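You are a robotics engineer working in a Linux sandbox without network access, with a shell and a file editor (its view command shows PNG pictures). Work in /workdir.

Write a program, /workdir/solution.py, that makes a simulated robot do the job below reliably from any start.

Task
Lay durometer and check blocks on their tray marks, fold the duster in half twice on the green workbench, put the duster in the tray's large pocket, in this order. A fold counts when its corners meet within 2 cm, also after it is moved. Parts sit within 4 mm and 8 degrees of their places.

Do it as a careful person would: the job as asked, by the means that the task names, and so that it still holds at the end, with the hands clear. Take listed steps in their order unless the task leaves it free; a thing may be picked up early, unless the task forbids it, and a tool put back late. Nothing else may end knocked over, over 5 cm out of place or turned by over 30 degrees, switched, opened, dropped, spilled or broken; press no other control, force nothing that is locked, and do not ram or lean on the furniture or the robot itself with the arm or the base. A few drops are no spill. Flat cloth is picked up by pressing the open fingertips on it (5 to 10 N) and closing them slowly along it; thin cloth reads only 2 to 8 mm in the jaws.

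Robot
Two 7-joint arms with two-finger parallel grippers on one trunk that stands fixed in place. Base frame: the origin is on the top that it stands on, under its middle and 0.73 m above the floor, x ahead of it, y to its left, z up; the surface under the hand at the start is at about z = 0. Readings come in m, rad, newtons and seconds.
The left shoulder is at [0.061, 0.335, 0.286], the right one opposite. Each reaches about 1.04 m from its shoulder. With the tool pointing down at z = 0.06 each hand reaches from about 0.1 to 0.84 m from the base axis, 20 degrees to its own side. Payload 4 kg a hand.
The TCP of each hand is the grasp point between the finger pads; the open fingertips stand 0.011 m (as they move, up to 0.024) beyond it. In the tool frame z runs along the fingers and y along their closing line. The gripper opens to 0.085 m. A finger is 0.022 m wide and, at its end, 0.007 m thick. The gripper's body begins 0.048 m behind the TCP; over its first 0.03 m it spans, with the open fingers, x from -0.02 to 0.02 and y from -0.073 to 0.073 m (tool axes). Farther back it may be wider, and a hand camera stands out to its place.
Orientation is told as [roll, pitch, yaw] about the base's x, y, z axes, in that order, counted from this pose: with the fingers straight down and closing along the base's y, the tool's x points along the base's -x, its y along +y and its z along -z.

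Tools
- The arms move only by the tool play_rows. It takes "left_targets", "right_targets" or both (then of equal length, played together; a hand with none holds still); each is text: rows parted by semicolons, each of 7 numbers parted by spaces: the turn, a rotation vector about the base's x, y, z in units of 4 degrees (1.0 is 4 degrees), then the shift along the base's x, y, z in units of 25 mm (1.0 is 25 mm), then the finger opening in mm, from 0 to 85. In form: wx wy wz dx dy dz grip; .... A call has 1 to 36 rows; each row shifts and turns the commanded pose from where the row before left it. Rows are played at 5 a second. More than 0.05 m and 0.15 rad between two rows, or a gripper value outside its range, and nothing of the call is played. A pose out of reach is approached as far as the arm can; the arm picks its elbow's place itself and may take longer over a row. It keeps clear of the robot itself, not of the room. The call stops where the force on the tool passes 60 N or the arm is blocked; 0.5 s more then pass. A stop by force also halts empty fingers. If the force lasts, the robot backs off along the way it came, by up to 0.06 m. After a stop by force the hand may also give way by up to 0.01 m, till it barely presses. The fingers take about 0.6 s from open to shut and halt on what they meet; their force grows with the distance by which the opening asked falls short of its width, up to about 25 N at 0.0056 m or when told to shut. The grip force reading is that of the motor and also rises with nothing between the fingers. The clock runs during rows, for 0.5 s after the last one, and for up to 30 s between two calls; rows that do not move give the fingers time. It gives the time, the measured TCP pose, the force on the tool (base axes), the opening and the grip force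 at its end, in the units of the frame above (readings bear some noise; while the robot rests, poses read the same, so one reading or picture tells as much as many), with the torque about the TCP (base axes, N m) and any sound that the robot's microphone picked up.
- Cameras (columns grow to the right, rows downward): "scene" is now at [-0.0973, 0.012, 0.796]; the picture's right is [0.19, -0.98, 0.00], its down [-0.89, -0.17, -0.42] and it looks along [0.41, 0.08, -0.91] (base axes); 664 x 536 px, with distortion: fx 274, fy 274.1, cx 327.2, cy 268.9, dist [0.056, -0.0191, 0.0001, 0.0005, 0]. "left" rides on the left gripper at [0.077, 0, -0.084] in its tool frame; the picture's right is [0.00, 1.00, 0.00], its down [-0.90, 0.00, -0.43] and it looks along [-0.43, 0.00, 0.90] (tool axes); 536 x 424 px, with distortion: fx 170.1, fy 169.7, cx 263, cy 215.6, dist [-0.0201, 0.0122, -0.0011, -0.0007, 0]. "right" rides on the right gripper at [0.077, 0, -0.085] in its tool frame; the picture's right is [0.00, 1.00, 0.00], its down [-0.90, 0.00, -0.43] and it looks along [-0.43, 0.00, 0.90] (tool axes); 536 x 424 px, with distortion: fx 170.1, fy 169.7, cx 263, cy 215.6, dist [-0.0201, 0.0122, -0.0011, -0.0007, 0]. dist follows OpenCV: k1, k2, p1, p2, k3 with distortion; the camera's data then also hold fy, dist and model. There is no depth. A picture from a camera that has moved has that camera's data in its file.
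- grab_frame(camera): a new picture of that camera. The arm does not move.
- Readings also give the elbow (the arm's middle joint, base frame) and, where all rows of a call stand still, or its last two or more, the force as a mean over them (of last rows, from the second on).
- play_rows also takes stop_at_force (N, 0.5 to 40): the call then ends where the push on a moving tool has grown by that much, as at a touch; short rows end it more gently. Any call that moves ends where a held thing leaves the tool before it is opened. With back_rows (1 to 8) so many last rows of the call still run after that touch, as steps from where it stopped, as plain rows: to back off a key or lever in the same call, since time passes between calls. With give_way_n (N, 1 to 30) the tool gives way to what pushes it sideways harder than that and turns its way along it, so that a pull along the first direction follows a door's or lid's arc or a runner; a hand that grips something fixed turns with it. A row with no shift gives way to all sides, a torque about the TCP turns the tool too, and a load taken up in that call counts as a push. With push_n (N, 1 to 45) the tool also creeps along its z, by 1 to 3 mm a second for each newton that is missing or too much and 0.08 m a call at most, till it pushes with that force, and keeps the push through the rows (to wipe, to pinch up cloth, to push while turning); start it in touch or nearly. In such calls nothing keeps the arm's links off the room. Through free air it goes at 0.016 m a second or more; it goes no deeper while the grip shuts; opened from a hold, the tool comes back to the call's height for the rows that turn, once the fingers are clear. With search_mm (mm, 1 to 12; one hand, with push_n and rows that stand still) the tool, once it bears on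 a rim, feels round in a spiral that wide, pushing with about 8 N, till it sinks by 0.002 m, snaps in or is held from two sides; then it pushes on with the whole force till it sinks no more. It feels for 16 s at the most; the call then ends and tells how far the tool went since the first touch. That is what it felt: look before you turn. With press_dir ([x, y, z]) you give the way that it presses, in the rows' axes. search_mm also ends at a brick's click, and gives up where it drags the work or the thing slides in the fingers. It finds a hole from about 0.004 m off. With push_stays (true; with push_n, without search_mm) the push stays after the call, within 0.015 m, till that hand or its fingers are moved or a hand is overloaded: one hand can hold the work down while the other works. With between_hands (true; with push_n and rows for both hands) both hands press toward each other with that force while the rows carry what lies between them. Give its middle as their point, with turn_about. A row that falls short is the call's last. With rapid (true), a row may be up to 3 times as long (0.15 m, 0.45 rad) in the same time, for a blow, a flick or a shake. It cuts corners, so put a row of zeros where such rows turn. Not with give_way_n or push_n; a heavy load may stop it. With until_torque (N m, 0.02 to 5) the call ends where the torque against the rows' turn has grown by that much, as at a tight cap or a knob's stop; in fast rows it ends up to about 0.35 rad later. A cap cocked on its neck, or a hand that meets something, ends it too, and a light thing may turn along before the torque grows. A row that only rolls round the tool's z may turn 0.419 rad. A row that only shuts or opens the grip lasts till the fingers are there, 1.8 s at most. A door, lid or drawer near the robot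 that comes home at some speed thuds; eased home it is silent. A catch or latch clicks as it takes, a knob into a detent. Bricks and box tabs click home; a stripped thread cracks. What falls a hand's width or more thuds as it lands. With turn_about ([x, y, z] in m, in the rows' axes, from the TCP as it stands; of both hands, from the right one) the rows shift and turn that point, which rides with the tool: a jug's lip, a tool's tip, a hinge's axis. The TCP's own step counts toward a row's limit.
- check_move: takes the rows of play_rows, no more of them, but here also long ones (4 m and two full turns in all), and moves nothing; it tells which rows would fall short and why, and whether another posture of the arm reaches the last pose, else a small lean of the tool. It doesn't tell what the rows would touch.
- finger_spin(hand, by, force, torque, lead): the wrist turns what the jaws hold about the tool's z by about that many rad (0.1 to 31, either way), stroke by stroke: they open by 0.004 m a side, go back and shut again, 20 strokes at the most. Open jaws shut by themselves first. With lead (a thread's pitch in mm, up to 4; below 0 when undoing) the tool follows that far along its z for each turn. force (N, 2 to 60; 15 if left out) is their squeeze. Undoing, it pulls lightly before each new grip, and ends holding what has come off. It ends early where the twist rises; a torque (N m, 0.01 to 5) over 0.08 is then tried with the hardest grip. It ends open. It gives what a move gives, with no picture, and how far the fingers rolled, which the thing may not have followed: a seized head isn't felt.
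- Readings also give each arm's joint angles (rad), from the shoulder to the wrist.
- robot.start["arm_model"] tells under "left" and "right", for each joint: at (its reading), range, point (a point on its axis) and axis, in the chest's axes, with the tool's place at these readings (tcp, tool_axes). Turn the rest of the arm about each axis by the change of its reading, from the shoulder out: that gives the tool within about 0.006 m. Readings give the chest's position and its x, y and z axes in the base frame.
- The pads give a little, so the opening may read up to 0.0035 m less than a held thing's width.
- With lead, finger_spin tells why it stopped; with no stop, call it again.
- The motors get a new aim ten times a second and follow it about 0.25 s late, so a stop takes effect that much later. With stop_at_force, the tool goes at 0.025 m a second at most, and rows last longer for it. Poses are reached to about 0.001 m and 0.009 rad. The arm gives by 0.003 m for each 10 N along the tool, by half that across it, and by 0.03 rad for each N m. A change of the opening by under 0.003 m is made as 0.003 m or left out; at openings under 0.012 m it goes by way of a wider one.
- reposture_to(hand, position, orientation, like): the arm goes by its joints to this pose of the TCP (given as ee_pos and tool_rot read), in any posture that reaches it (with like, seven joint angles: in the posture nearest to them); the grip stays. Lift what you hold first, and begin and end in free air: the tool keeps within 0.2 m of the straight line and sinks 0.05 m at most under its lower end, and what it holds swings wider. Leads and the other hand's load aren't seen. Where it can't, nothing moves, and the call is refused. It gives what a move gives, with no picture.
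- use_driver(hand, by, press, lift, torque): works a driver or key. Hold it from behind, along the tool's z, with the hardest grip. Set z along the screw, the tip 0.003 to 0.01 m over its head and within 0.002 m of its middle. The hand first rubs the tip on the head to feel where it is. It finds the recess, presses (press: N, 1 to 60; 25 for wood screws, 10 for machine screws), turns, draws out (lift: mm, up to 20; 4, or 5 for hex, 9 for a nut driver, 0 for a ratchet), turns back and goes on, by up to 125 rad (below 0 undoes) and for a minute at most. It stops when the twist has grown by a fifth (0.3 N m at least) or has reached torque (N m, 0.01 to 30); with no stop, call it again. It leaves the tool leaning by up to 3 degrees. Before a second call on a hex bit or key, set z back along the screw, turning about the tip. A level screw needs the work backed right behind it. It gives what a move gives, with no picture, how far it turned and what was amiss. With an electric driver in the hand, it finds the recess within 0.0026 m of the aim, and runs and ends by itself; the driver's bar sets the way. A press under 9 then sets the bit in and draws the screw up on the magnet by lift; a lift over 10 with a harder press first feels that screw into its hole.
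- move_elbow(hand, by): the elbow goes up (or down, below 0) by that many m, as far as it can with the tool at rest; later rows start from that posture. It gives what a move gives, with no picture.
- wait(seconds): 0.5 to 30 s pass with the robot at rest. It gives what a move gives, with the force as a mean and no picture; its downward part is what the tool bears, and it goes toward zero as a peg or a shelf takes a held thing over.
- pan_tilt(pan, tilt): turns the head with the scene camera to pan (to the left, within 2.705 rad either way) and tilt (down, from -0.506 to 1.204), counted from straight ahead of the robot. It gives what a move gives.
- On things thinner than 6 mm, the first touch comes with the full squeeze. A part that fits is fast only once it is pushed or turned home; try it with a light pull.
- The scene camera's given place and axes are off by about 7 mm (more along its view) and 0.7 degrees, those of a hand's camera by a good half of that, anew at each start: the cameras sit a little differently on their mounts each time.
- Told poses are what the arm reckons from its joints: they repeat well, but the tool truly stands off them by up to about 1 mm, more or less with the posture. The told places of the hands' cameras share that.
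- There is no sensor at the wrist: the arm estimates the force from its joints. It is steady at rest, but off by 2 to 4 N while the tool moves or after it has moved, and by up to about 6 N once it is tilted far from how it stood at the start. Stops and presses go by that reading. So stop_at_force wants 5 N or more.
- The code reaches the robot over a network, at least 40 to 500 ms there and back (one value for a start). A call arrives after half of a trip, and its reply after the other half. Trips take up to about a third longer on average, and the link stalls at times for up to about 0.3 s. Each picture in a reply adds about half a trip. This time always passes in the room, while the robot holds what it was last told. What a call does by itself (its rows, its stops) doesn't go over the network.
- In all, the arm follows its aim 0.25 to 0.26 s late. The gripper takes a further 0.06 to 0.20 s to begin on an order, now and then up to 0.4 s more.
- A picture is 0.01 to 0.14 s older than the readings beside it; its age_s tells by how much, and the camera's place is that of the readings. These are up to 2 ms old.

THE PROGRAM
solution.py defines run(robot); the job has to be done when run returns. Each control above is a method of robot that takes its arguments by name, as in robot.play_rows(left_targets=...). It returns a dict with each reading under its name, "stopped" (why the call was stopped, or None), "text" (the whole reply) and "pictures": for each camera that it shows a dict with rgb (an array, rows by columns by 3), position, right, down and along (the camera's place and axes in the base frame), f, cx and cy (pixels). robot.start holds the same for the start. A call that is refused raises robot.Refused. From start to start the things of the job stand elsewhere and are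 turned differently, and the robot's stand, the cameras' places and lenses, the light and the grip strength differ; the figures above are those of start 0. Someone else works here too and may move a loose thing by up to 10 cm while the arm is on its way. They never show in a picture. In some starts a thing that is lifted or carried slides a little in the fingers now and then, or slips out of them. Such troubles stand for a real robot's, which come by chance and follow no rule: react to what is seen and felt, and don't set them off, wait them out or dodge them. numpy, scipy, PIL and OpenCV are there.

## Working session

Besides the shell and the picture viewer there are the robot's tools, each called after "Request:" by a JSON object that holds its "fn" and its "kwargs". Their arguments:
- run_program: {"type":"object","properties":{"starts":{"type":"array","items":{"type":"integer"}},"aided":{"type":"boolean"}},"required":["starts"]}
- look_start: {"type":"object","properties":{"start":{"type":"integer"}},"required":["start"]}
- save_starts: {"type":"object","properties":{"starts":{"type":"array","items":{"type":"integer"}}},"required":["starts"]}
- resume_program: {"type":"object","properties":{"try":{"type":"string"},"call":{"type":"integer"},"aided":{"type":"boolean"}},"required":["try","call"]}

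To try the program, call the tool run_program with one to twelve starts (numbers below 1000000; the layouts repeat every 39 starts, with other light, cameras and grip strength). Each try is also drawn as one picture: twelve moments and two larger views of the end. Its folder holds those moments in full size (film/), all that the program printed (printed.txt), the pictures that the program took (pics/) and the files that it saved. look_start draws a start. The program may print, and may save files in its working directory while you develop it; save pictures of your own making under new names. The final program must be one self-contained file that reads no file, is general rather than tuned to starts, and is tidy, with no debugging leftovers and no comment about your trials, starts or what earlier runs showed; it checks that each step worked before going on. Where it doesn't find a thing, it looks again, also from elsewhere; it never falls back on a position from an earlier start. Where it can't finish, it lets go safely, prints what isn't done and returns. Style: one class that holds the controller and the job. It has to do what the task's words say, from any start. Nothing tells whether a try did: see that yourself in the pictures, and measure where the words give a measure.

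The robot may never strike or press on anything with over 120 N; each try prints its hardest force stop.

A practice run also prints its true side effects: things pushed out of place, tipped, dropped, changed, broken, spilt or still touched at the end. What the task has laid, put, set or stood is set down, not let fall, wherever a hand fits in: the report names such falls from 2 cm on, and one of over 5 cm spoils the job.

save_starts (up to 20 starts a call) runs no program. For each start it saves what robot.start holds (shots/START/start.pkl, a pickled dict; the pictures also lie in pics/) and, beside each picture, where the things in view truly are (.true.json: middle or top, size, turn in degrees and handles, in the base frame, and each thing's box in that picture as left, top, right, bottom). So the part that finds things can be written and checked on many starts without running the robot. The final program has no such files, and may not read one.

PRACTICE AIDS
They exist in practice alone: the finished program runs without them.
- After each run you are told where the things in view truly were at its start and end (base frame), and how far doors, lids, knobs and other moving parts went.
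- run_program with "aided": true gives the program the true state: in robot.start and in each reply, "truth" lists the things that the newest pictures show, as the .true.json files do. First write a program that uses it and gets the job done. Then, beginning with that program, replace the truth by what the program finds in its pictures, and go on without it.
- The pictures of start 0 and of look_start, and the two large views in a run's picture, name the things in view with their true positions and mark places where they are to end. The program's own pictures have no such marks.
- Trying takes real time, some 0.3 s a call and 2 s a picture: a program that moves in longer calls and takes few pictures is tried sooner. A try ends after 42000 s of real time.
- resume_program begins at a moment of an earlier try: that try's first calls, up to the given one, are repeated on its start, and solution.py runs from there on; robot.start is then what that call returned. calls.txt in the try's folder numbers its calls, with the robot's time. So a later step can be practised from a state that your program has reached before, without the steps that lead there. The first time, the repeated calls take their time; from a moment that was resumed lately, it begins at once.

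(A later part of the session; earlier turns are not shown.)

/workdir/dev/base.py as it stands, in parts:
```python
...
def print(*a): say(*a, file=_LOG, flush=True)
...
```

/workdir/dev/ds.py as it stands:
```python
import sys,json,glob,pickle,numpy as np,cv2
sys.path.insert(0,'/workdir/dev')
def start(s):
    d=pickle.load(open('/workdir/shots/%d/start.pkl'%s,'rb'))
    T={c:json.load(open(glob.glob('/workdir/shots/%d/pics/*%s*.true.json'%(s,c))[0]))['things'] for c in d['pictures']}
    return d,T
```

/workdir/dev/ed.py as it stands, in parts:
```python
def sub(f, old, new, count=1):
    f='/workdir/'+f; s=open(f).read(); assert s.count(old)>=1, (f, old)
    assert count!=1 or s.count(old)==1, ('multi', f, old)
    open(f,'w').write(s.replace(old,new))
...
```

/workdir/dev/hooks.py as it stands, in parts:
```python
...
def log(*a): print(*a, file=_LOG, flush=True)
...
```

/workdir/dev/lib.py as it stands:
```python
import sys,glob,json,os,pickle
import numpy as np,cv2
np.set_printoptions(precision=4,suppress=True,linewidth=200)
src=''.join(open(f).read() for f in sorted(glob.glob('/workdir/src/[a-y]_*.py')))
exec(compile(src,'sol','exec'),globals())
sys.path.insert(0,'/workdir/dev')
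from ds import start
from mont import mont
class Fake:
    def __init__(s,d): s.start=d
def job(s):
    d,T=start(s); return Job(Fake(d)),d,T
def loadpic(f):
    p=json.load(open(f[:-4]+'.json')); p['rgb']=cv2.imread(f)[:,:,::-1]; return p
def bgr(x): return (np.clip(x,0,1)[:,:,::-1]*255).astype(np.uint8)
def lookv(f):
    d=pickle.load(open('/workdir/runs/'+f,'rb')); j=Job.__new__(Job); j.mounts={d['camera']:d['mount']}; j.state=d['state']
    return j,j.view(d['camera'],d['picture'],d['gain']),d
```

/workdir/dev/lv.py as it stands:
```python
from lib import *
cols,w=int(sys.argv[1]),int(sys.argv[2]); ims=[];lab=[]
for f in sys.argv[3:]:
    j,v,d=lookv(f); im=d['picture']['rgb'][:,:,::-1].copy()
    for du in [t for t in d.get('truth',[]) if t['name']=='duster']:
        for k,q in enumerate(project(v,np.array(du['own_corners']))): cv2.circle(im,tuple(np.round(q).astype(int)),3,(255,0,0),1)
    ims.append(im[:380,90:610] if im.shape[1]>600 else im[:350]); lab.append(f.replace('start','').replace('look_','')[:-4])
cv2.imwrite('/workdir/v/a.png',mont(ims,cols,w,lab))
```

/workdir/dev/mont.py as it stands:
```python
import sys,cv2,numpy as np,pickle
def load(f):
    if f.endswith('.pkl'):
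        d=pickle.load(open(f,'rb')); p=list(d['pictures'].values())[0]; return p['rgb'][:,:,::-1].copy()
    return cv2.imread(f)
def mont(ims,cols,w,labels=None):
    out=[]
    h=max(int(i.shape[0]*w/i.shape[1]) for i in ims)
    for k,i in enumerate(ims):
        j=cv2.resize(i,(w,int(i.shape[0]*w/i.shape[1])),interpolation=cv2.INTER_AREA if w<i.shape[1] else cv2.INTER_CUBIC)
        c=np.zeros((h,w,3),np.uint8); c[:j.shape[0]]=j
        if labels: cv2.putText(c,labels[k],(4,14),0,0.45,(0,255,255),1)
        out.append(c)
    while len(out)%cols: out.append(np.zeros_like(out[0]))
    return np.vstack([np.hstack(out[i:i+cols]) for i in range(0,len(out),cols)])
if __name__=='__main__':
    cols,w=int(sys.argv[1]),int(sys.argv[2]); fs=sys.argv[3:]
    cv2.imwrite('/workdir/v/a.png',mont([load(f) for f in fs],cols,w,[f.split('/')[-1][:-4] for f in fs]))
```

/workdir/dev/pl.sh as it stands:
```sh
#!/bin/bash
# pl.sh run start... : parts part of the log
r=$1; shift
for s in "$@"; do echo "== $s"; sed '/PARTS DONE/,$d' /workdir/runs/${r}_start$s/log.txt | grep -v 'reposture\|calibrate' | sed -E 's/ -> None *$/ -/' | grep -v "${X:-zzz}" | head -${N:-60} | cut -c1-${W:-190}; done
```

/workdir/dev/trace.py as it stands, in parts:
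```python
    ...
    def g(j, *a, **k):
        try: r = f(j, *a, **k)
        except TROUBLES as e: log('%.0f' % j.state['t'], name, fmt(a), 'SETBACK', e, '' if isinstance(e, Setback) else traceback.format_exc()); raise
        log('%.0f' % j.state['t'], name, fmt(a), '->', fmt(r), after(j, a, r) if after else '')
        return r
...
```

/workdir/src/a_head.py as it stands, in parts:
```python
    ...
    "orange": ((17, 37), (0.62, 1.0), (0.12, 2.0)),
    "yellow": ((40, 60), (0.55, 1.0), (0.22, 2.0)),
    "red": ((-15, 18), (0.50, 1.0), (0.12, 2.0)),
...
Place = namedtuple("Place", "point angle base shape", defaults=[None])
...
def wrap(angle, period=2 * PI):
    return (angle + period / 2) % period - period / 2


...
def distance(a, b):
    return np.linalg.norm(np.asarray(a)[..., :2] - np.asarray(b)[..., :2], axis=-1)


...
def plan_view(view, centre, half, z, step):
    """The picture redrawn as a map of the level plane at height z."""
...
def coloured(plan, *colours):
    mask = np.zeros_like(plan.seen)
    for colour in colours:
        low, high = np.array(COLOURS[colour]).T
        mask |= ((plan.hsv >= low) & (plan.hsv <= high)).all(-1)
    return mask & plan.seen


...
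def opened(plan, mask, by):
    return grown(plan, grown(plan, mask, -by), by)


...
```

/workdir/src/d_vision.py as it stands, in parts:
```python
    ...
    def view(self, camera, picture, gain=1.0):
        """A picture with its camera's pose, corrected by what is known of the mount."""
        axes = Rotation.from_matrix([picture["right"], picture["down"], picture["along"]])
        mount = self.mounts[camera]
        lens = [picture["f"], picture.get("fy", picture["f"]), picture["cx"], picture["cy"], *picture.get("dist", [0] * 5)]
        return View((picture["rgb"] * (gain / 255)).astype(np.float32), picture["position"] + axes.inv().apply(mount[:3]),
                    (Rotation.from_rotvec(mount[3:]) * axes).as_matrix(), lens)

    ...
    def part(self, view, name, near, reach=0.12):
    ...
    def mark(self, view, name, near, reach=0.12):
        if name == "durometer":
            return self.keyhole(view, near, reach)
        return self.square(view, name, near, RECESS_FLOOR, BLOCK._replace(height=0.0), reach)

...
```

View /workdir/v/a.png

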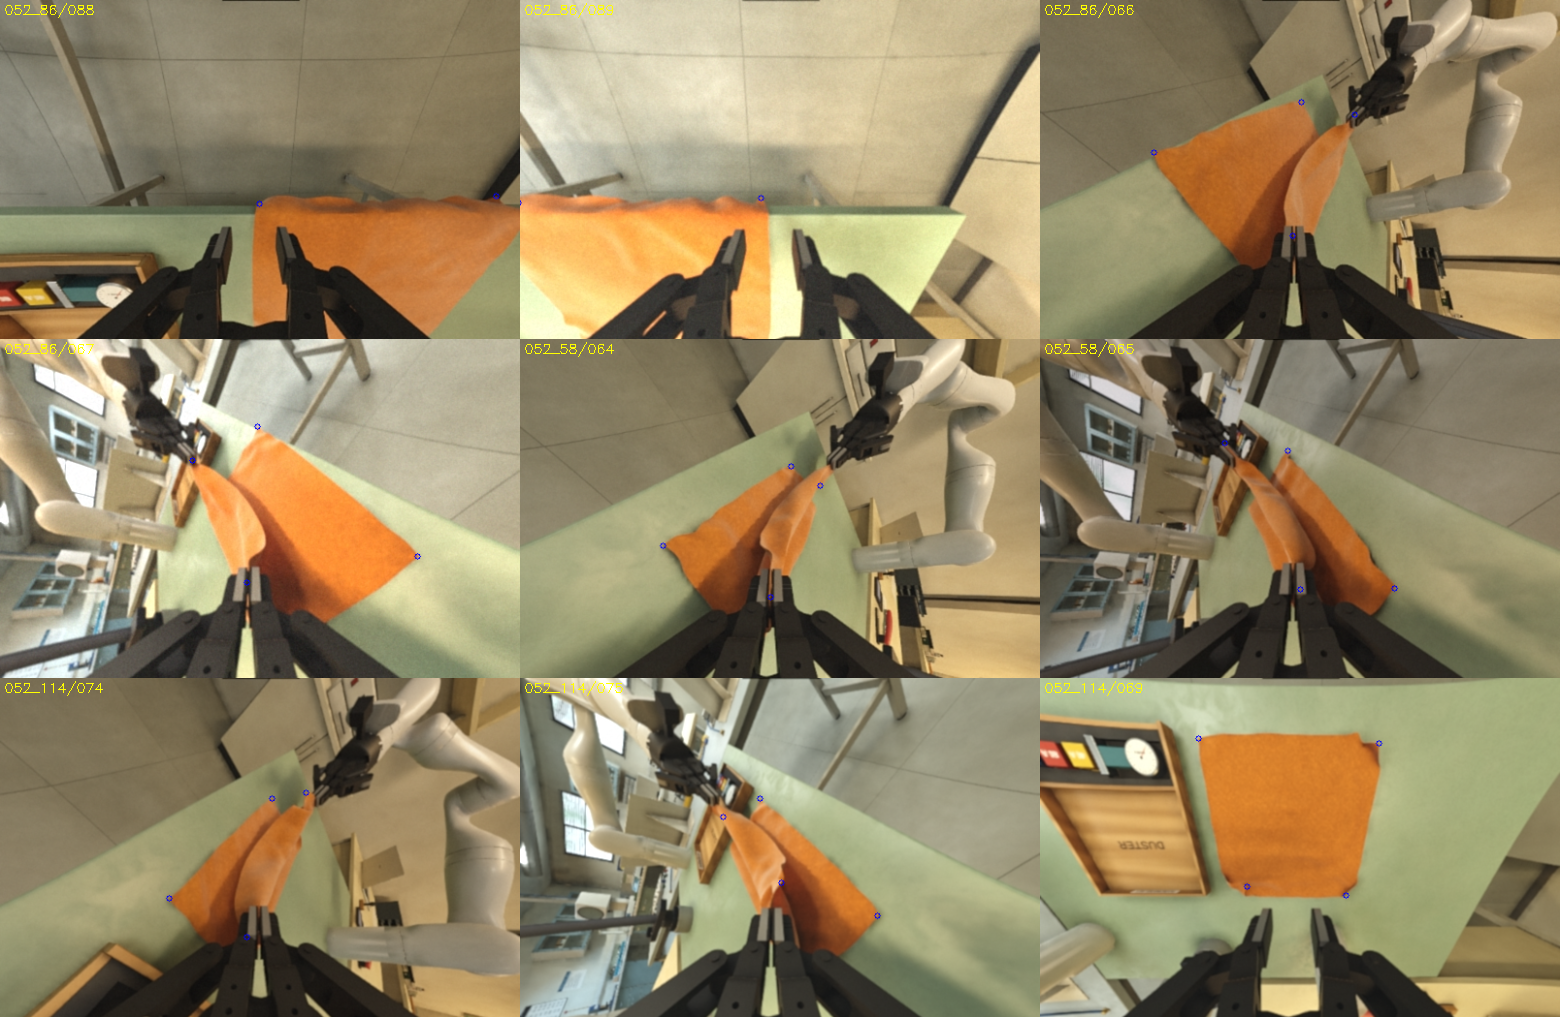

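```bash
cd /workdir/dev; cat ../src/d_vision.py | sed -n 1,200p
```

```text
    # --------------------------------------------------------------- cameras

    def view(self, camera, picture, gain=1.0):
        """A picture with its camera's pose, corrected by what is known of the mount."""
        axes = Rotation.from_matrix([picture["right"], picture["down"], picture["along"]])
        mount = self.mounts[camera]
        lens = [picture["f"], picture.get("fy", picture["f"]), picture["cx"], picture["cy"], *picture.get("dist", [0] * 5)]
        return View((picture["rgb"] * (gain / 255)).astype(np.float32), picture["position"] + axes.inv().apply(mount[:3]),
                    (Rotation.from_rotvec(mount[3:]) * axes).as_matrix(), lens)

    def look(self, camera):
        return self.view(camera, self.robot.grab_frame(camera=camera)["pictures"][camera], self.gains[camera])

    def balance(self, camera, picture):
        """The gains that give the bench its standard colour in this camera."""
        plan = plan_view(self.view(camera, picture), (0.3, 0.0), (0.2, 0.4), 0.0, 0.005)
        red, green, blue = np.moveaxis(plan.rgb, -1, 0)
        return BENCH_RGB / np.median(plan.rgb[(green > 0.93 * red) & (green > 1.12 * blue) & (green > 0.2)], axis=0)

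    def viewpoint(self, hand, point, z, yaw=None, ahead=CAMERA_OFFSET):
        """A waypoint at height z from which the point lies so far beside the tool's axis, on the camera's side."""
        now, axis, options = self.pose(hand)[3], -normal(towards(self.azimuth(hand, point))), []
        for turn in self.easy_yaw(hand, point) + np.linspace(-2.2, 2.2, 15) if yaw is None else [yaw]:
            for lean in sorted(np.arange(-0.7, 0.71, 0.1), key=abs):
                axes = attitude(turn, lean * axis)
                beside = at(point, 0.0) - ahead * axes[:, 0]
                position = beside + axes[:, 2] * (z - beside[2]) / axes[2, 2]
                strain = self.strain(hand, position, lean * axis)
                options.append((100 * strain + abs(lean) + 0.1 * abs(turn - now), way(position, turn, None, lean * axis)))
                if strain == 0:
                    break
        return min(options, key=lambda option: option[0])[1]

    def look_at(self, hand, point, z, yaw=None, ahead=CAMERA_OFFSET):
        """Takes a picture of the point with one hand, while the other makes room."""
        other = HANDS[hand == "left"]
        self.travel({hand: self.viewpoint(hand, point, z, yaw, ahead), **self.parking(other)})
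        return self.look(hand)

    def calibrate(self, hand, point, z):
        """Finds how the hand's camera sits on its mount, from labels at height z seen from several sides."""
        easy, sightings = self.easy_yaw(hand, point), []
        stations = [(-1.9, 0.02, 0.10), (-0.9, 0.11, 0.08), (0.0, 0.02, 0.14), (0.9, 0.077, 0.08), (1.9, 0.05, 0.10)]
        for turn, ahead, height in stations[::1 if self.pose(hand)[3] < easy else -1]:
            view = self.look_at(hand, point, height, easy + turn, ahead)
            for colour in BLOCKS:
                label = self.label(view, colour, point, z, 0.055)
                if label is not None:
                    sightings.append((colour, view, view.axes @ (at(label, z) - view.place)))

        def misses(mount):
            hits = {}
            for colour, view, ray in sightings:
                place = view.place + view.axes.T @ mount[:3]
                ray = view.axes.T @ Rotation.from_rotvec(mount[3:]).inv().apply(ray)
                hits.setdefault(colour, []).append(place[:2] + ray[:2] * (z - place[2]) / ray[2])
            return np.concatenate([(hit - np.mean(hit, axis=0)).ravel() for hit in hits.values()])

        if len(sightings) >= 4:
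            doubt = np.array([0.003] * 3 + [0.005] * 3)
            fit = least_squares(lambda x: np.append(misses(x * doubt) / 0.0003, x), np.zeros(6), loss="soft_l1", f_scale=2)
            if np.median(np.abs(misses(fit.x * doubt))) < 0.0005:
                self.mounts[hand] += fit.x * doubt
                self.calibrated.add(hand)

    # ------------------------------------------------ finding parts and marks

    def spots(self, view, colour, near, z, reach):
        """The patches of a colour about a block's size, nearest first: each one's map, its outline and the ink of its lettering."""
        plan = plan_view(view, near, reach + 0.03, z, 0.001)
        found = patches(plan, closed(plan, opened(plan, coloured(plan, colour), 0.001), 0.005), 0.0003, 0.003)
        for patch in sorted(found, key=lambda patch: distance(plan.grid[patch].mean(0), near)):
            middle = plan.grid[patch].mean(0)
            fine = plan_view(view, middle, 0.04, z, 0.0004)
            body = coloured(fine, colour) & (outside(fine.grid, plan.grid[patch]) < 0.003)
            body = opened(fine, body, 0.0005)
            if distance(middle, near) > reach or body.sum() < 1000:
                continue
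            depth = -outside(fine.grid, fine.grid[rim(fine, body)])
            ground = np.median(fine.rgb[body], axis=0)
            pale = fine.rgb[..., ground.argmin()] / (fine.rgb[..., ground.argmax()] + 0.03)
            pale = (pale - np.median(pale[body])) * (depth > 0.0015)
            peak = np.percentile(pale[depth > 0.0015], 96)
            ink = np.clip(pale - 0.5 * peak, 0, peak / 2) if peak > 0.18 else None
            yield fine, fine.grid[rim(fine, depth > 0) & grown(fine, body, 0.001)], ink

    def lettered(self, view, colour, near, z, reach):
        return next((spot for spot in self.spots(view, colour, near, z, reach) if spot[2] is not None), None)

    def lettering(self, plan, ink):
        """The middle of a line of lettering and the line's direction."""
        points, weights = plan.grid[ink > 0], ink[ink > 0]
        inside = np.ones(len(points), bool)
        for _ in range(3):
            middle, axis = np.average(points[inside], axis=0, weights=weights[inside]), main_axis(points[inside], weights[inside])
            inside = (np.abs((points - middle) @ frame(heading(axis)).T) < (0.016, 0.007)).all(1)
        return middle, heading(axis)

    def label(self, view, colour, near, z, reach):
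        found = self.lettered(view, colour, near, z, reach)
        return self.lettering(found[0], found[2])[0] if found else None

    def fit_box(self, view, edge, z, guess):
        """The place of a box whose outline, mapped at height z, matches this one best, and by how much it misses."""
        def misses(x):
            corners = rectangle(x[:2], np.array(guess.shape[:2]) / 2, x[2])
            corners = [along_ray(view, corners, guess.base + height, z) for height in (0.0, guess.shape.height)]
            return np.append(outside(edge, np.vstack(corners)) - x[3], 3 * x[3])

        fit = least_squares(misses, [*guess.point, guess.angle, 0.0], x_scale=[1, 1, 50, 1], loss="cauchy", f_scale=0.0004)
        return guess._replace(point=fit.x[:2], angle=fit.x[2]), np.median(np.abs(fit.fun)), abs(fit.x[3])

    def square(self, view, colour, near, base, shape, reach):
        """The place of a check block or of its mark, from its outline and lettering."""
        top = base + shape.height
        found = self.lettered(view, colour, near, top, reach)
        if found is None:
            return None
        plan, edge, ink = found
        guess = Place(*self.lettering(plan, ink), base, shape)
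        (point, angle, _, _), miss, _ = self.fit_box(view, edge, top, guess)
        if miss > 0.001 or distance(point, guess.point) > 0.005:
            return None
        # In a label such as "40 A" the space lies just past the middle.
        along, across = np.moveaxis((plan.grid - point) @ frame(angle).T, -1, 0)
        before, after = (ink[(np.abs(along - place) < 0.0015) & (np.abs(across) < 0.007)].sum() for place in (-0.0023, 0.0023))
        return Place(point, angle if before > after else wrap(angle + PI), base, shape)

    def tumbled(self, view, colour, near, reach):
        """The place of a block that shows no lettering on top. Its angle is the one next to that of the place nearby."""
        z = near.base + BLOCK.height
        for _, edge, _ in self.spots(view, colour, near.point, z, reach):
            fits = [self.fit_box(view, edge, z, Place(edge.mean(0), angle, near.base, shape))
                    for shape, count in ((ON_SIDE, 4), (UPSIDE_DOWN, 2)) for angle in np.arange(count) * PI / 4]
            place, miss, excess = min(fits, key=lambda fit: fit[1] + fit[2] / 4)
            if miss < 0.001 and excess < 0.0025:
                return place._replace(angle=near.angle + wrap(place.angle - near.angle, PI if place.shape is ON_SIDE else PI / 2))
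        return None

    def disc(self, view, centre, z):
        """The middle of a pale disc of the dial's size about here, if there is one."""
        spokes = np.array([towards(angle) for angle in np.linspace(0, 2 * PI, 90, endpoint=False)])
        radii = DIAL_RADIUS + np.arange(-0.003, 0.003, 0.0001)
        for _ in range(2):
            points = centre + spokes[:, None] * radii[:, None]
            pixels = project(view, np.dstack([points, np.full(points.shape[:2], z)])).astype(np.float32)
            pale = cv2.remap(view.rgb, pixels, None, cv2.INTER_CUBIC).min(-1)
            edge = points[np.arange(len(spokes)), 5 + (pale[:, :-10] - pale[:, 10:]).argmax(1)]
            fit = least_squares(lambda x: distance(edge, x) - x[2], [*centre, DIAL_RADIUS], loss="cauchy", f_scale=0.0002)
            centre = fit.x[:2]
        return centre if np.mean(np.abs(fit.fun) < 0.0005) > 0.55 else None

    def durometer(self, view, near, base, reach):
        """The durometer's place, from its dial and its neck."""
        top = base + SHAPES["durometer"].height
        plan = plan_view(view, near, reach + 0.08, top, 0.001)
        radii = np.hypot(*np.mgrid[-28:29, -28:29]) * plan.step
        face, ring = (radii < DIAL_RADIUS - 0.001) * 1.0, (np.abs(radii - DIAL_RADIUS - 0.003) < 0.002) * 1.0
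        dial_like = cv2.filter2D(plan.rgb.min(-1), -1, face / face.sum() - ring / ring.sum())
        dial_like[distance(plan.grid, near) > reach + DIAL_OFFSET] = 0
        for _ in range(6):
            guess = plan.grid.reshape(-1, 2)[dial_like.argmax()]
            dial = self.disc(view, guess, top)
            axis = None if dial is None else self.neck(view, dial, base)
            if axis is not None:
                return Place(dial + DIAL_OFFSET * axis, heading(axis), base, SHAPES["durometer"])
            dial_like[distance(plan.grid, guess) < 0.015] = 0
        return None

    def neck(self, view, dial, base):
        """The direction in which a teal neck leaves the dial. Its side shows too, so it is mapped at half its height."""
        plan = plan_view(view, dial, 0.07, base + 0.013, 0.001)
        ring = (np.abs(distance(plan.grid, dial) - 0.048) < 0.016) & plan.seen
        red, green, blue = plan.rgb[ring].T
        teal = np.clip((2 * green + blue - 3 * red) / (green + 0.1), -0.2, 0.4 * (red < 0.42)) - 0.4 * coloured(plan, "blue")[ring]
        axes, contrasts = np.array([towards(angle) for angle in np.arange(0, 2 * PI, 0.04)]), []
        for axis in axes:
            along, across = ((plan.grid[ring] - dial) @ np.array([axis, normal(axis)]).T).T
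            bands = [teal[(np.abs(along - 0.046) < 0.011) & (np.abs(across - place) < half)]
                     for place, half in ((0.0, 0.013), (-0.021, 0.005), (0.021, 0.005))]
            means = [band.sum() / max(len(band), 1) for band in bands]
            contrasts.append(means[0] - max(means[1:]) if means[0] > 0.03 else 0.0)
        best = np.argmax(contrasts)
        weights = np.clip(np.array(contrasts) - 0.6 * contrasts[best], 0, None) * (axes @ axes[best] > 0.9)
        return unit(weights @ axes) if contrasts[best] > 0.07 else None

    def keyhole(self, view, near, reach):
        """The place of the durometer's mark, from the disc and neck of its pale outline."""
        plan = plan_view(view, near, reach + 0.06, RECESS_FLOOR, 0.0007)
        for patch in patches(plan, coloured(plan, "white"), 0.0018, 0.004):
            depth = cv2.distanceTransform(patch.astype(np.uint8), cv2.DIST_L2, 5) * plan.step
            if abs(depth.max() - DIAL_RADIUS) > 0.003 or share_around(plan, patch, coloured(plan, "dark")) < 0.6:
                continue
            disc = self.disc(view, plan.grid.reshape(-1, 2)[depth.argmax()], RECESS_FLOOR)
            neck = [] if disc is None else plan.grid[patch & (np.abs(distance(plan.grid, disc) - 0.036) < 0.008)]
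            if len(neck) > 300:
                axis = unit(neck.mean(0) - disc)
                return Place(disc + DIAL_OFFSET * axis, heading(axis), RECESS_FLOOR)
        return None
```

```bash
cd /workdir/dev; N=60 X=mark ./pl.sh 052 43 | cut -c1-170 | tail -32
```

```text
165 part [view35 yellow P(307.0 116.0 a0.0 z0)] -
175 part [view38 yellow P(232.0 160.7 a0.0 z8)] -
183 part [view41 yellow P(185.1 105.7 a0.0 z0)] -
186 part [view42 yellow P(427.8 104.9 a0.0 z0)] -> P(460.8 -25.6 a-90.0 z0 TIP0.87) err [0.8 4.4] yaw 90.0 z 0.01 tilt 0
188 part [view43 yellow P(460.8 -25.6 a-90.0 z0 TIP0.87)] -
192 part [view45 yellow P(417.9 265.1 a0.0 z17)] -
195 part [view46 yellow P(460.0 -30.0 a0.0 z0 ASKEW)] -
198 part [view47 yellow P(417.9 265.1 a0.0 z17 ASKEW)] -
200 part [view48 yellow P(154.0 263.0 a0.0 z0 ASKEW)] -
204 part [view49 yellow P(460.0 -30.0 a0.0 z0 ASKEW)] -
205 part [view50 yellow P(460.0 -30.0 a0.0 z0 ASKEW)] -
207 part [view51 yellow P(455.7 -17.7 a0.0 z0 ASKEW)] -
210 part [view52 yellow P(154.0 267.5 a0.0 z0 ASKEW)] -
212 part [view53 yellow P(154.0 273.5 a0.0 z0 ASKEW)] -
214 part [view54 yellow P(307.0 116.0 a0.0 z0 ASKEW)] -
216 part [view55 yellow P(232.0 160.7 a0.0 z8 ASKEW)] -
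217 part [view56 yellow P(185.1 105.7 a0.0 z0 ASKEW)] -
220 part [view57 yellow P(427.8 104.9 a0.0 z0 ASKEW)] -
220 search [yellow] SETBACK it was not found 
222 part [view59 yellow P(454.0 -18.1 a0.0 z0)] -
225 part [view60 yellow P(208.0 128.0 a0.0 z17)] -
231 part [view61 yellow P(460.8 -25.6 a0.0 z0)] -> P(460.6 -28.9 a180.8 z0) err [0.6 1.1] yaw 0.8 z 0.01 tilt 0
231 search [yellow] -> P(460.6 -28.9 a180.8 z0) 
234 part [view62 yellow P(460.6 -28.9 a180.8 z0)] -
234 pick [yellow P(460.6 -28.9 a180.8 z0) 1] SETBACK it was lost from sight 
236 part [view64 yellow P(455.3 -19.2 a0.0 z0)] -
239 part [view65 yellow P(154.0 276.5 a0.0 z0)] -
242 part [view66 yellow P(460.6 -28.9 a0.0 z0)] -
254 part [view68 yellow P(457.6 -40.2 a0.0 z0)] -
262 part [view71 yellow P(190.1 111.8 a0.0 z0)] -
268 part [view73 yellow P(154.0 278.0 a0.0 z0)] -
279 part [view76 yellow P(154.0 267.5 a0.0 z0)] -
```

```bash
cd /workdir/dev; grep -n 'yellow' ../runs/052_start43/log.txt | grep -v mark | head -8 | cut -c1-170; python3 lv.py 3 520 052_start43/look_042.pkl 052_start43/look_043.pkl 052_start43/look_061.pkl 052_start43/look_062.pkl 052_start43/look_066.pkl 052_start43/look_049.pkl
cat > t60.py <<'E'
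from lib import *
for f in ['052_start43/look_042.pkl','052_start43/look_043.pkl','052_start43/look_061.pkl','052_start43/look_062.pkl','052_start43/look_066.pkl']:
    j,v,d=lookv(f)
    p=plan_view(v,(0.46,-0.03),0.04,0.02,0.001)
    raw=p.rgb/d['gain']*255
    print(f,d['camera'],d['gain'],'block',raw[40-11,40-11],raw[40+10,40+10],p.hsv[29,29],'centre',raw[40,40],'bench',raw[3,3],p.hsv[3,3],raw[-3,-3])
j,v,d=lookv('052_start86/look_089.pkl')
p=plan_view(v,(0.5,-0.19),0.08,0.0,0.001); raw=p.rgb/d['gain']*255
print(d['gain'])
for a,b in ((80,150),(60,150),(90,130),(80,90),(80,60),(30,90)): print(raw[a,b],p.hsv[a,b])
E
python3 t60.py
```

```text
18:76 part [view15 yellow P(304.6 -360.3 a0.0 z0)] -> P(298.3 -374.4 a-179.4 z0) err [-1.7  1.6] yaw -1.4 z 0.01 tilt 0
19:76 search [yellow] -> P(298.3 -374.4 a-179.4 z0) 
20:80 part [view16 yellow P(298.3 -374.4 a-179.4 z0)] -> P(298.7 -378.8 a-179.4 z0) err [-1.3 -2.8] yaw -1.4 z 0.01 tilt 0
21:86 pick [yellow P(298.3 -374.4 a-179.4 z0) 0] -> [H(r y -0.06 0.0) False] w 0.0288
26:119 part [view22 yellow P(460.0 -30.0 a180.2 z0)] -> None 
27:119 pick [yellow P(460.0 -30.0 a180.2 z0) 0] SETBACK it was lost from sight 
28:122 part [view24 yellow P(154.0 263.0 a0.0 z0)] -> None 
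29:126 part [view25 yellow P(460.0 -30.0 a0.0 z0)] -> None 
052_start43/look_042.pkl left [0.5922 0.6509 0.6457] block [255.     255.      87.4375] [254.7188 255.      80.8437] [68.2078  0.6599  0.6509] centre [254.7559 254.7558 161.4961] bench [249.6191 251.7754 187.0127] [82.3534  0.2632  0.6427] [255.     254.6289 197.2226]
052_start43/look_043.pkl left [0.5922 0.6509 0.6457] block [255.     254.5625  86.1406] [253.207  253.3008  78.2305] [68.0114  0.6643  0.6498] centre [254.9825 254.9824 190.1816] bench [176.4463 189.0537 144.3438] [97.3229  0.2426  0.4826] [255.     255.     240.6562]
052_start43/look_061.pkl left [0.5922 0.6509 0.6457] block [254.8438 236.1875  69.8438] [253.3125 225.1563  62.8926] [61.563   0.7067  0.6029] centre [255.   254.25 168.75] bench [218.0313 211.0312 148.1406] [71.8731  0.3037  0.5387] [243.4648 246.4297 198.5898]
052_start43/look_062.pkl left [0.5922 0.6509 0.6457] block [254.4102 254.3438  83.    ] [254.0683 229.9434  65.4375] [67.9873  0.6763  0.6492] centre [255.     255.     196.0977] bench [235.6289 234.2852 173.6289] [79.2662  0.2649  0.598 ] [245.75   247.75   200.8438]
052_start43/look_066.pkl left [0.5922 0.6509 0.6457] block [255.     248.6875  74.9375] [254.9024 232.0586  65.0586] [65.7489  0.7011  0.6348] centre [255.     255.     182.2549] bench [230.0586 223.9336 157.    ] [72.8818  0.3045  0.5716] [254.1094 253.9453 217.4141]
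[0.6587 0.7237 0.702 ]
[255.     178.0625  79.8437] [39.0366  0.6663  0.6587]
[255.     186.3594  80.75  ] [42.1541  0.6625  0.6587]
[254.9521 157.8086  67.6855] [33.2295  0.7171  0.6586]
[254.9121 172.9727  69.498 ] [38.4783  0.7095  0.6585]
[214.0937 215.2031 156.9375] [79.3754  0.2927  0.6108]
[254.8301 175.1289  72.4687] [38.9128  0.6969  0.6583]
```

View /workdir/v/a.png

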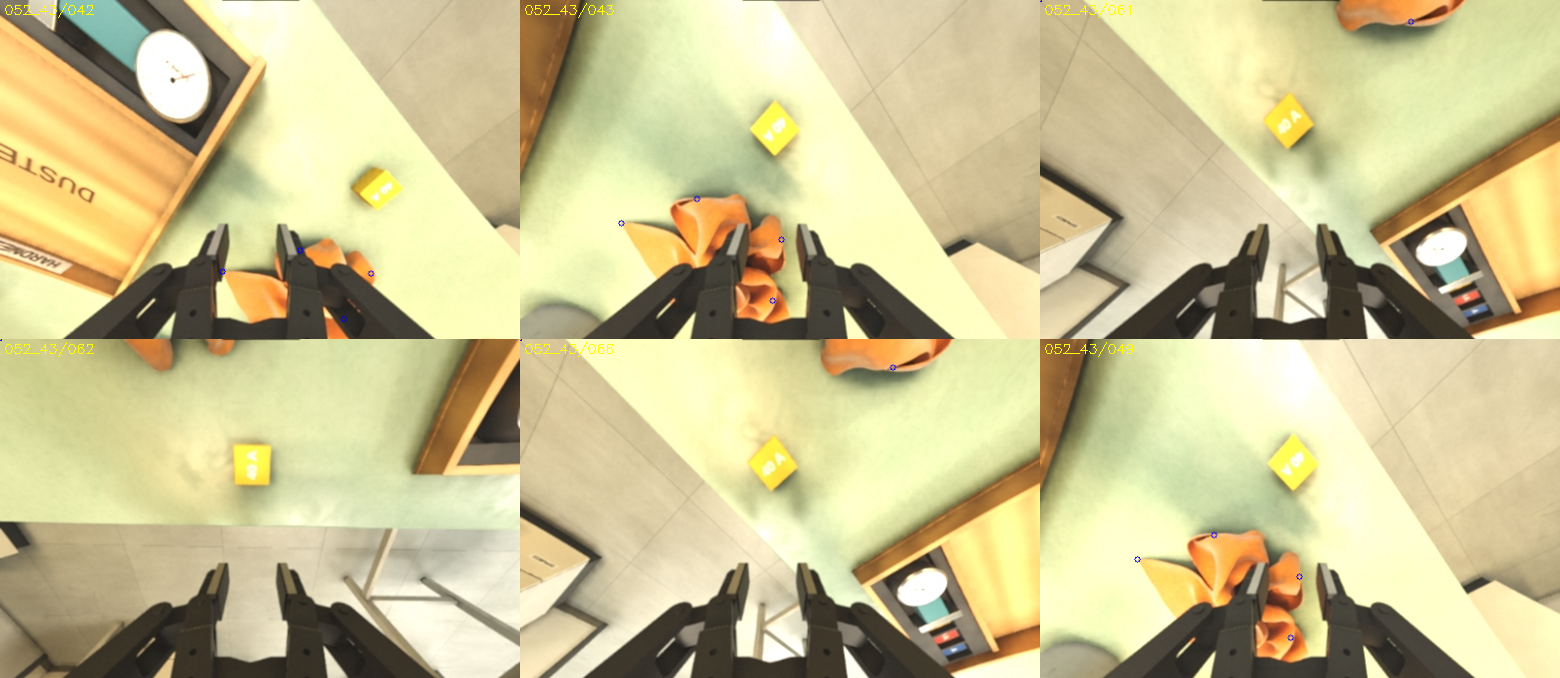

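```bash
cd /workdir/dev; sed -n 200,320p ../src/d_vision.py; cat ed.py; ls ../runs | sed 's/_.*//' | uniq -c | tail -22 | tr '\n' ' '
```

```text
        return None

    def askew(self, view, name, near, reach):
        """The rough place of a part, from its colour alone; of the durometer, that of its neck."""
        plan = plan_view(view, near.point, reach + 0.03, near.base + 0.02, 0.001)
        found = patches(plan, opened(plan, coloured(plan, name if name in BLOCKS else "teal"), 0.002), 0.0004, 0.003)
        mark = self.mark(view, name, self.in_tray(MARKS[name]), 0.02)
        found = [plan.grid[patch] for patch in found if not mark or distance(plan.grid[patch].mean(0), mark.point) > 0.008]
        if not found:
            return None
        points = min(found, key=lambda points: distance(points.mean(0), near.point))
        turn = 0.0 if name in BLOCKS else wrap(heading(main_axis(points)) - near.angle, PI)
        return near._replace(point=points.mean(0), angle=near.angle + turn)

    def part(self, view, name, near, reach=0.12):
        if near.shape is ASKEW[name]:
            return self.askew(view, name, near, reach / 2)
        if name == "durometer":
            return self.durometer(view, near.point, near.base, reach)
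        upright = self.square(view, name, near.point, near.base, BLOCK, reach)
        reach = distance(upright.point, near.point) - 0.02 if upright else reach
        return reach > 0 and self.tumbled(view, name, near, reach) or upright

    def mark(self, view, name, near, reach=0.12):
        if name == "durometer":
            return self.keyhole(view, near, reach)
        return self.square(view, name, near, RECESS_FLOOR, BLOCK._replace(height=0.0), reach)

    # ------------------------------------------------------------- overview

    def overview(self, view, z=0.01):
        return plan_view(view, (0.3, 0.0), (0.5, 0.85), z, 0.003)

    def bench_top(self, plan):
        red, green, blue = np.moveaxis(cv2.blur(plan.rgb, (3, 3)), -1, 0)
        return grown(plan, (green - red > 0.036) & (green - blue > 0.1) & (green > 0.42), -0.009)

    def find_bench(self, view):
        plan = self.overview(view, 0.0)
        points = plan.grid[np.any(patches(plan, self.bench_top(plan), 0.015), axis=0)]
        self.bench = rectangle((points.min(0) + points.max(0)) / 2, np.ptp(points, axis=0) / 2 + 0.012, 0.0)

    def find_far_edge(self):
        """Measures how far ahead the bench ends, from right above: where its green drops off for the last time."""
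        guess = np.array([self.bench[:, 0].max() - 0.02, self.tray_side() - 0.1])
        plan = plan_view(self.look_at("left", guess - (0.02, 0.0), 0.1, PI), guess, (0.06, 0.08), 0.0, 0.0005)
        red, green, blue = np.median(plan.rgb, axis=1).T
        drops = np.convolve((2 * green - red - blue) / (green + 0.05), np.repeat([-0.1, 0.1], 10), "valid")
        if drops.max() < 0.03:
            raise Setback("the bench's far edge was not found")
        last = np.flatnonzero(drops > 0.6 * drops.max())[-1]
        self.far_edge = plan.grid[10 + max(range(max(last - 10, 0), last + 1), key=drops.__getitem__), 0, 0]

    def find_heap(self, view):
        """The outline of the duster, wherever it lies on the bench outside the tray."""
        plan = self.overview(view)
        cloth = coloured(plan, "orange") & (outside(plan.grid, self.bench) < 0.02)
        if self.tray:
            cloth &= outside(plan.grid, self.tray_outline()) > 0.015
        found = patches(plan, opened(plan, cloth, 0.003), 0.005)
        if found:
            self.heap = cv2.convexHull(plan.grid[found[0]].astype(np.float32))[:, 0].astype(float)
        return bool(found)

    def find_tray(self, view):
        """Finds the tray by its three coloured marks, which lie in a row on the dark foam."""
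        plan = self.overview(view, RECESS_FLOOR)
        on_bench = outside(plan.grid, self.bench) < 0.02
        spots = [[plan.grid[patch].mean(0) for patch in patches(plan, coloured(plan, colour) & on_bench, 0.00008, 0.002)]
                 for colour in BLOCKS]
        span = distance(MARKS["yellow"], MARKS["blue"])
        rows = [(abs(distance(first, last) - span) + distance((first + last) / 2, middle), middle, last - first)
                for first in spots[0] for middle in spots[1] for last in spots[2]]
        if not rows or min(row[0] for row in rows) > 0.016:
            return False
        _, middle, axis = min(rows, key=lambda row: row[0])
        self.note_mark("red", Place(middle, heading(axis), RECESS_FLOOR))
        return True

    def note_mark(self, name, mark):
        self.tray = Place(mark.point - MARKS[name] @ frame(mark.angle), mark.angle, 0.0)

    def in_tray(self, point):
        return self.tray.point + point @ frame(self.tray.angle)

    def tray_outline(self):
        return rectangle(self.tray.point, TRAY_HALF, self.tray.angle)

    def tray_side(self):
        return self.tray_outline()[:, 1].min()

    def pocket_outline(self):
        return rectangle(self.in_tray(POCKET), POCKET_HALF, self.tray.angle)

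    def support(self, point):
        """The height of what lies under a point: the bench, the pocket's floor or the foam with its recesses."""
        if outside(point, self.tray_outline()) > 0:
            return 0.0
        return POCKET_FLOOR if outside(point, self.pocket_outline()) < 0 else FOAM

    def candidates(self, view, name):
        """Where the part may lie, the likeliest place first."""
        plan = self.overview(view)
        mask = coloured(plan, name) if name in BLOCKS else coloured(plan, "teal") & ~grown(plan, coloured(plan, "blue"), 0.009)
        mask &= outside(plan.grid, self.bench) < 0.01
        green, found = coloured(plan, "green"), []
        for patch in patches(plan, mask, 0.0001, 0.004):
            point, area = plan.grid[patch].mean(0), patch.sum() * plan.step ** 2
            if distance(point, self.in_tray(MARKS[name])) > 0.025:
                found.append((min(area / 0.0007, 1.0) * (0.15 + share_around(plan, patch, green, 0.006, 0.015)), point))
        return [point for score, point in sorted(found, key=lambda entry: -entry[0]) if score > 0.08]
def sub(f, old, new, count=1):
    f='/workdir/'+f; s=open(f).read(); assert s.count(old)>=1, (f, old)
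    assert count!=1 or s.count(old)==1, ('multi', f, old)
    open(f,'w').write(s.replace(old,new))
A,C,D,P,F,G,H,I='src/a_head.py','src/c_motion.py','src/d_vision.py','src/e_parts.py','src/f_cloth.py','src/g_unfold.py','src/h_fold.py','src/i_job.py'
      1 031       1 032       1 033       1 034       1 035       1 036       1 037       1 038       1 039       1 040       3 041      12 042      12 043      12 044      12 045      12 046       2 047       4 048       1 049       1 050       1 051       6 052 
```

```bash
cd /workdir/dev; cat > t61.py <<'E'
from lib import *
import re
res=[]
for run in sorted(glob.glob('/workdir/runs/0[45]*_start*')):
    try: txt=open(run+'/log.txt').read()
    except: continue
    fs=sorted(glob.glob(run+'/look_*.pkl'))
    for f in fs[::2]:
        j,v,d=lookv(f[len('/workdir/runs/'):])
        T={t['name']:t for t in d['truth']}
        if 'duster' not in T or 'green workbench' not in T: continue
        b=T['green workbench']['top']; c=np.array(T['duster']['own_corners']).mean(0)
        p=plan_view(v,c[:2],0.25,0.001,0.002)
        on=(np.abs(p.grid[...,0]-b[0])<0.34)&(p.grid[...,1]>b[1]-0.6)&p.seen&(p.grid[...,0]>0.15)
        if 'wooden kit tray' in T: on&=(np.abs(p.grid-T['wooden kit tray']['centre'][:2])>(0.21,0.18)).any(-1)
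        else: on&=p.grid[...,1]<b[1]+0.08
        R,G,B=np.moveaxis(p.rgb,-1,0)
        old=opened(p,(G<0.78*R)&(R>0.12)&on,0.002); new=opened(p,((G<0.78*R)|(B<0.58*G))&(R>0.12)&on,0.002)
        diff=opened(p,new&~old,0.002)
        res.append((diff.sum(),f))
res.sort(reverse=True); print(len(res)); 
for r in res[:40]: print(r[0],r[1][14:],end='; ')
pickle.dump(res,open('res61.pkl','wb'))
E
time python3 t61.py
```

```text
1908
8322 052_start86/look_089.pkl; 4539 052_start43/look_041.pkl; 3378 052_start43/look_149.pkl; 3320 052_start43/look_055.pkl; 3262 052_start43/look_103.pkl; 3241 046_start43/look_021.pkl; 3079 046_start43/look_157.pkl; 2674 046_start43/look_091.pkl; 2621 052_start43/look_035.pkl; 2584 046_start43/look_147.pkl; 2530 052_start43/look_071.pkl; 2416 046_start43/look_031.pkl; 2272 052_start43/look_081.pkl; 2257 046_start43/look_109.pkl; 2081 046_start43/look_045.pkl; 1995 052_start43/look_049.pkl; 1939 052_start43/look_047.pkl; 1893 052_start43/look_057.pkl; 1888 052_start43/look_045.pkl; 1792 052_start43/look_113.pkl; 1783 046_start43/look_035.pkl; 1755 046_start43/look_039.pkl; 1554 052_start43/look_029.pkl; 1547 052_start43/look_043.pkl; 1545 046_start43/look_057.pkl; 1470 046_start43/look_103.pkl; 1418 046_start43/look_115.pkl; 1397 046_start43/look_069.pkl; 1324 046_start43/look_145.pkl; 1292 052_start43/look_059.pkl; 1292 046_start43/look_033.pkl; 1271 052_start43/look_153.pkl; 1241 052_start43/look_025.pkl; 1236 046_start43/look_119.pkl; 1204 046_start43/look_133.pkl; 1185 046_start43/look_167.pkl; 1182 052_start86/look_063.pkl; 1173 046_start43/look_055.pkl; 1091 046_start43/look_149.pkl; 1086 052_start43/look_051.pkl; 
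real	0m40.917s
user	0m35.857s
sys	0m2.229s
```

```bash
cd /workdir/dev; cat > t62.py <<'E'
from lib import *
res=pickle.load(open('res61.pkl','rb')); seen={}; ims=[];lab=[]
for n,f in res:
    k=f.split('_start')[1].split('/')[0]; seen[k]=seen.get(k,0)+1
    if seen[k]>(3 if k=='43' else 1) or len(ims)>=12: continue
    j,v,d=lookv(f[14:]); R,G,B=np.moveaxis(v.rgb,-1,0)
    old=(G<0.78*R)&(R>0.12); new=((G<0.78*R)|(B<0.58*G))&(R>0.12)
    im=d['picture']['rgb'][:,:,::-1].copy(); im[new&~old]=(im[new&~old]*0.5+(127,0,0)).astype(np.uint8)
    ims.append(im[:380]); lab.append('%s %d'%(f[14:-4].replace('start','').replace('look_',''),n))
cv2.imwrite('/workdir/v/a.png',mont(ims,4,400,lab))
E
python3 t62.py
```

```text
(no output)
```

View /workdir/v/a.png

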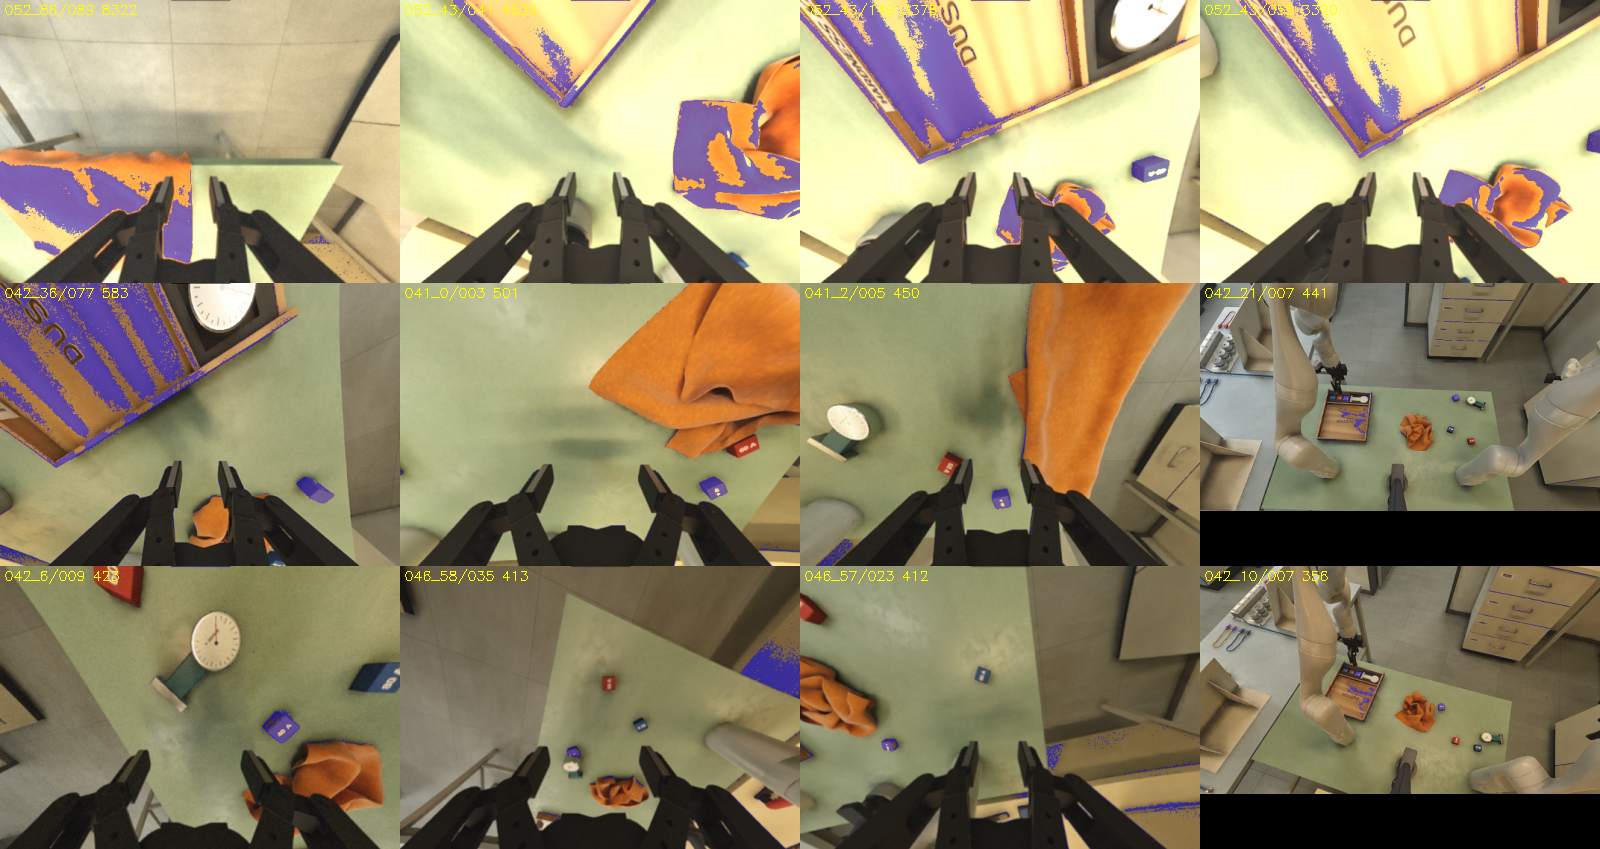

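```bash
cd /workdir/dev; python3 - <<'E'
from ed import *
sub(A,'"yellow": ((40, 60), (0.55, 1.0), (0.22, 2.0))','"yellow": ((40, 76), (0.55, 1.0), (0.22, 2.0))')
E
cat > t63.py <<'E'
from lib import *
import re,collections,random
rows=[]
for run in sorted(glob.glob('/workdir/runs/052_start*')+glob.glob('/workdir/runs/046_start*')):
    for l in open(run+'/log.txt'):
        m=re.match(r'\d+ (part|mark) \[view(\d+) (\w+) .*\] -> P\(([-\d.]+) ([-\d.]+) a([-\d.]+) z(\d+)\)',l)
        if m: rows.append((run[14:]+'/look_%03d.pkl'%int(m[2]),m[1],m[3],np.array([float(m[4]),float(m[5])])/1000,math.radians(float(m[6])),int(m[7])/1000))
random.seed(1); random.shuffle(rows); rows=rows[:int(sys.argv[1])]
st=collections.defaultdict(lambda:[0,0,0]); bad=[]
for f,kind,name,p,a,z in rows:
    j,v,d=lookv(f); raw=d['picture']['rgb'].astype(np.float32)
    pl=plan_view(v,p,0.25,0.0,0.005); g=coloured(pl,'green')
    if g.sum()<50: continue
    level=np.median(pl.rgb[g][:,1])/d['gain'][1]*255
    for target in (None,240,265):
        k=1 if target is None else max(1,target/level)
        pic=dict(d['picture'],rgb=np.clip(raw*k,0,255)); w=j.view(d['camera'],pic,d['gain'])
        r=j.part(w,name,Place(p,a,z),0.03) if kind=='part' else j.mark(w,name,p,0.03)
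        s=st[kind,name,str(target)]; s[0]+=1
        if r is None: s[1]+=1; bad.append((f,kind,name,target,round(k,2)))
        elif distance(r.point,p)>0.0015 or abs(wrap(r.angle-a))>0.06: s[2]+=1; bad.append((f,kind,name,target,round(k,2),'off'))
for k in sorted(st): print(k,st[k])
pickle.dump(bad,open('bad63.pkl','wb'))
E
time python3 t63.py 260
```

```text
('mark', 'blue', '240') [7, 0, 0]
('mark', 'blue', '265') [7, 0, 0]
('mark', 'blue', 'None') [7, 0, 0]
('mark', 'durometer', '240') [12, 5, 0]
('mark', 'durometer', '265') [12, 10, 0]
('mark', 'durometer', 'None') [12, 0, 0]
('mark', 'red', '240') [11, 0, 0]
('mark', 'red', '265') [11, 0, 0]
('mark', 'red', 'None') [11, 0, 0]
('mark', 'yellow', '240') [11, 0, 0]
('mark', 'yellow', '265') [11, 0, 0]
('mark', 'yellow', 'None') [11, 0, 0]
('part', 'blue', '240') [33, 0, 0]
('part', 'blue', '265') [33, 0, 0]
('part', 'blue', 'None') [33, 0, 0]
('part', 'durometer', '240') [82, 35, 4]
('part', 'durometer', '265') [82, 45, 6]
('part', 'durometer', 'None') [82, 22, 0]
('part', 'red', '240') [34, 0, 0]
('part', 'red', '265') [34, 2, 0]
('part', 'red', 'None') [34, 0, 0]
('part', 'yellow', '240') [70, 0, 2]
('part', 'yellow', '265') [70, 0, 2]
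('part', 'yellow', 'None') [70, 0, 1]
real	1m8.687s
user	1m7.392s
sys	0m1.149s
```

```bash
cd /workdir/dev; python3 - <<'E'
import pickle,collections
bad=pickle.load(open('bad63.pkl','rb'))
none={b[0] for b in bad if b[3] is None and b[2]=='durometer'}
print(collections.Counter(f.split('/')[0] for f in none))
for b in bad:
    if b[0] not in none: print(b[0].replace('start','').replace('look_','')[:-4],*b[1:],end='; ')
E
```

```text
Counter({'046_start43': 22})
052_114/041 part durometer 265 1.88; 052_40/092 part durometer 240 1.55; 052_40/092 part durometer 265 1.71; 046_54/010 part durometer 240 1.43; 046_54/010 part durometer 265 1.58; 046_39/074 part durometer 240 1.67; 046_39/074 part durometer 265 1.85; 052_114/012 part durometer 265 1.81; 046_46/018 part durometer 240 1.78 off; 046_46/018 part durometer 265 1.97; 046_39/020 mark durometer 240 1.66; 046_39/020 mark durometer 265 1.84; 046_48/092 part durometer 240 1.39; 046_48/092 part durometer 265 1.54; 046_58/009 part durometer 265 1.7; 046_46/019 mark durometer 265 1.8; 046_40/014 mark durometer 240 1.45; 046_40/014 mark durometer 265 1.6; 046_43/121 part durometer 240 1.44; 046_43/121 part durometer 265 1.59; 046_58/008 part durometer 240 1.89 off; 046_39/009 part durometer 240 1.66; 046_39/009 part durometer 265 1.83; 052_86/010 mark durometer 265 1.61; 052_114/010 part durometer 240 1.77 off; 052_114/010 part durometer 265 1.95 off; 052_40/011 mark durometer 240 1.77; 052_40/011 mark durometer 265 1.96; 046_39/013 part durometer 265 1.8; 046_11/013 part durometer 265 1.96; 046_36/009 part durometer 240 1.71; 046_36/009 part durometer 265 1.89; 046_11/011 part durometer 240 1.75 off; 046_11/011 part durometer 265 1.93 off; 046_46/015 part durometer 265 1.88; 052_40/012 part durometer 240 1.84; 052_40/012 part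 durometer 265 2.03; 052_43/010 part durometer 240 1.36; 052_43/010 part durometer 265 1.5; 046_57/009 part durometer 240 2.26; 046_57/009 part durometer 265 2.49; 046_57/010 mark durometer 240 1.85; 046_57/010 mark durometer 265 2.04; 052_81/039 part red 265 1.75; 052_40/094 part red 265 1.85; 052_86/008 part durometer 265 1.72 off; 052_81/010 part durometer 265 1.84; 046_56/012 mark durometer 265 1.7; 046_39/014 part durometer 240 1.75; 046_39/014 part durometer 265 1.93; 046_54/011 part durometer 265 1.99 off; 052_58/009 part durometer 265 1.7; 046_36/012 mark durometer 265 1.89; 046_36/011 part durometer 265 1.65 off; 046_56/011 part durometer 265 1.9; 052_114/015 mark durometer 240 1.71; 052_114/015 mark durometer 265 1.89; 046_48/036 part yellow None 1 off; 046_48/036 part yellow 240 1.46 off; 046_48/036 part yellow 265 1.61 off; 052_81/012 mark durometer 265 1.99; 046_43/083 part durometer 265 1.35 off; 046_40/051 part yellow 240 1.81 off; 046_40/051 part yellow 265 2.0 off; 046_57/072 part durometer 240 2.0; 046_57/072 part durometer 265 2.21; 046_36/010 part durometer 240 1.65; 046_36/010 part durometer 265 1.82; 
```

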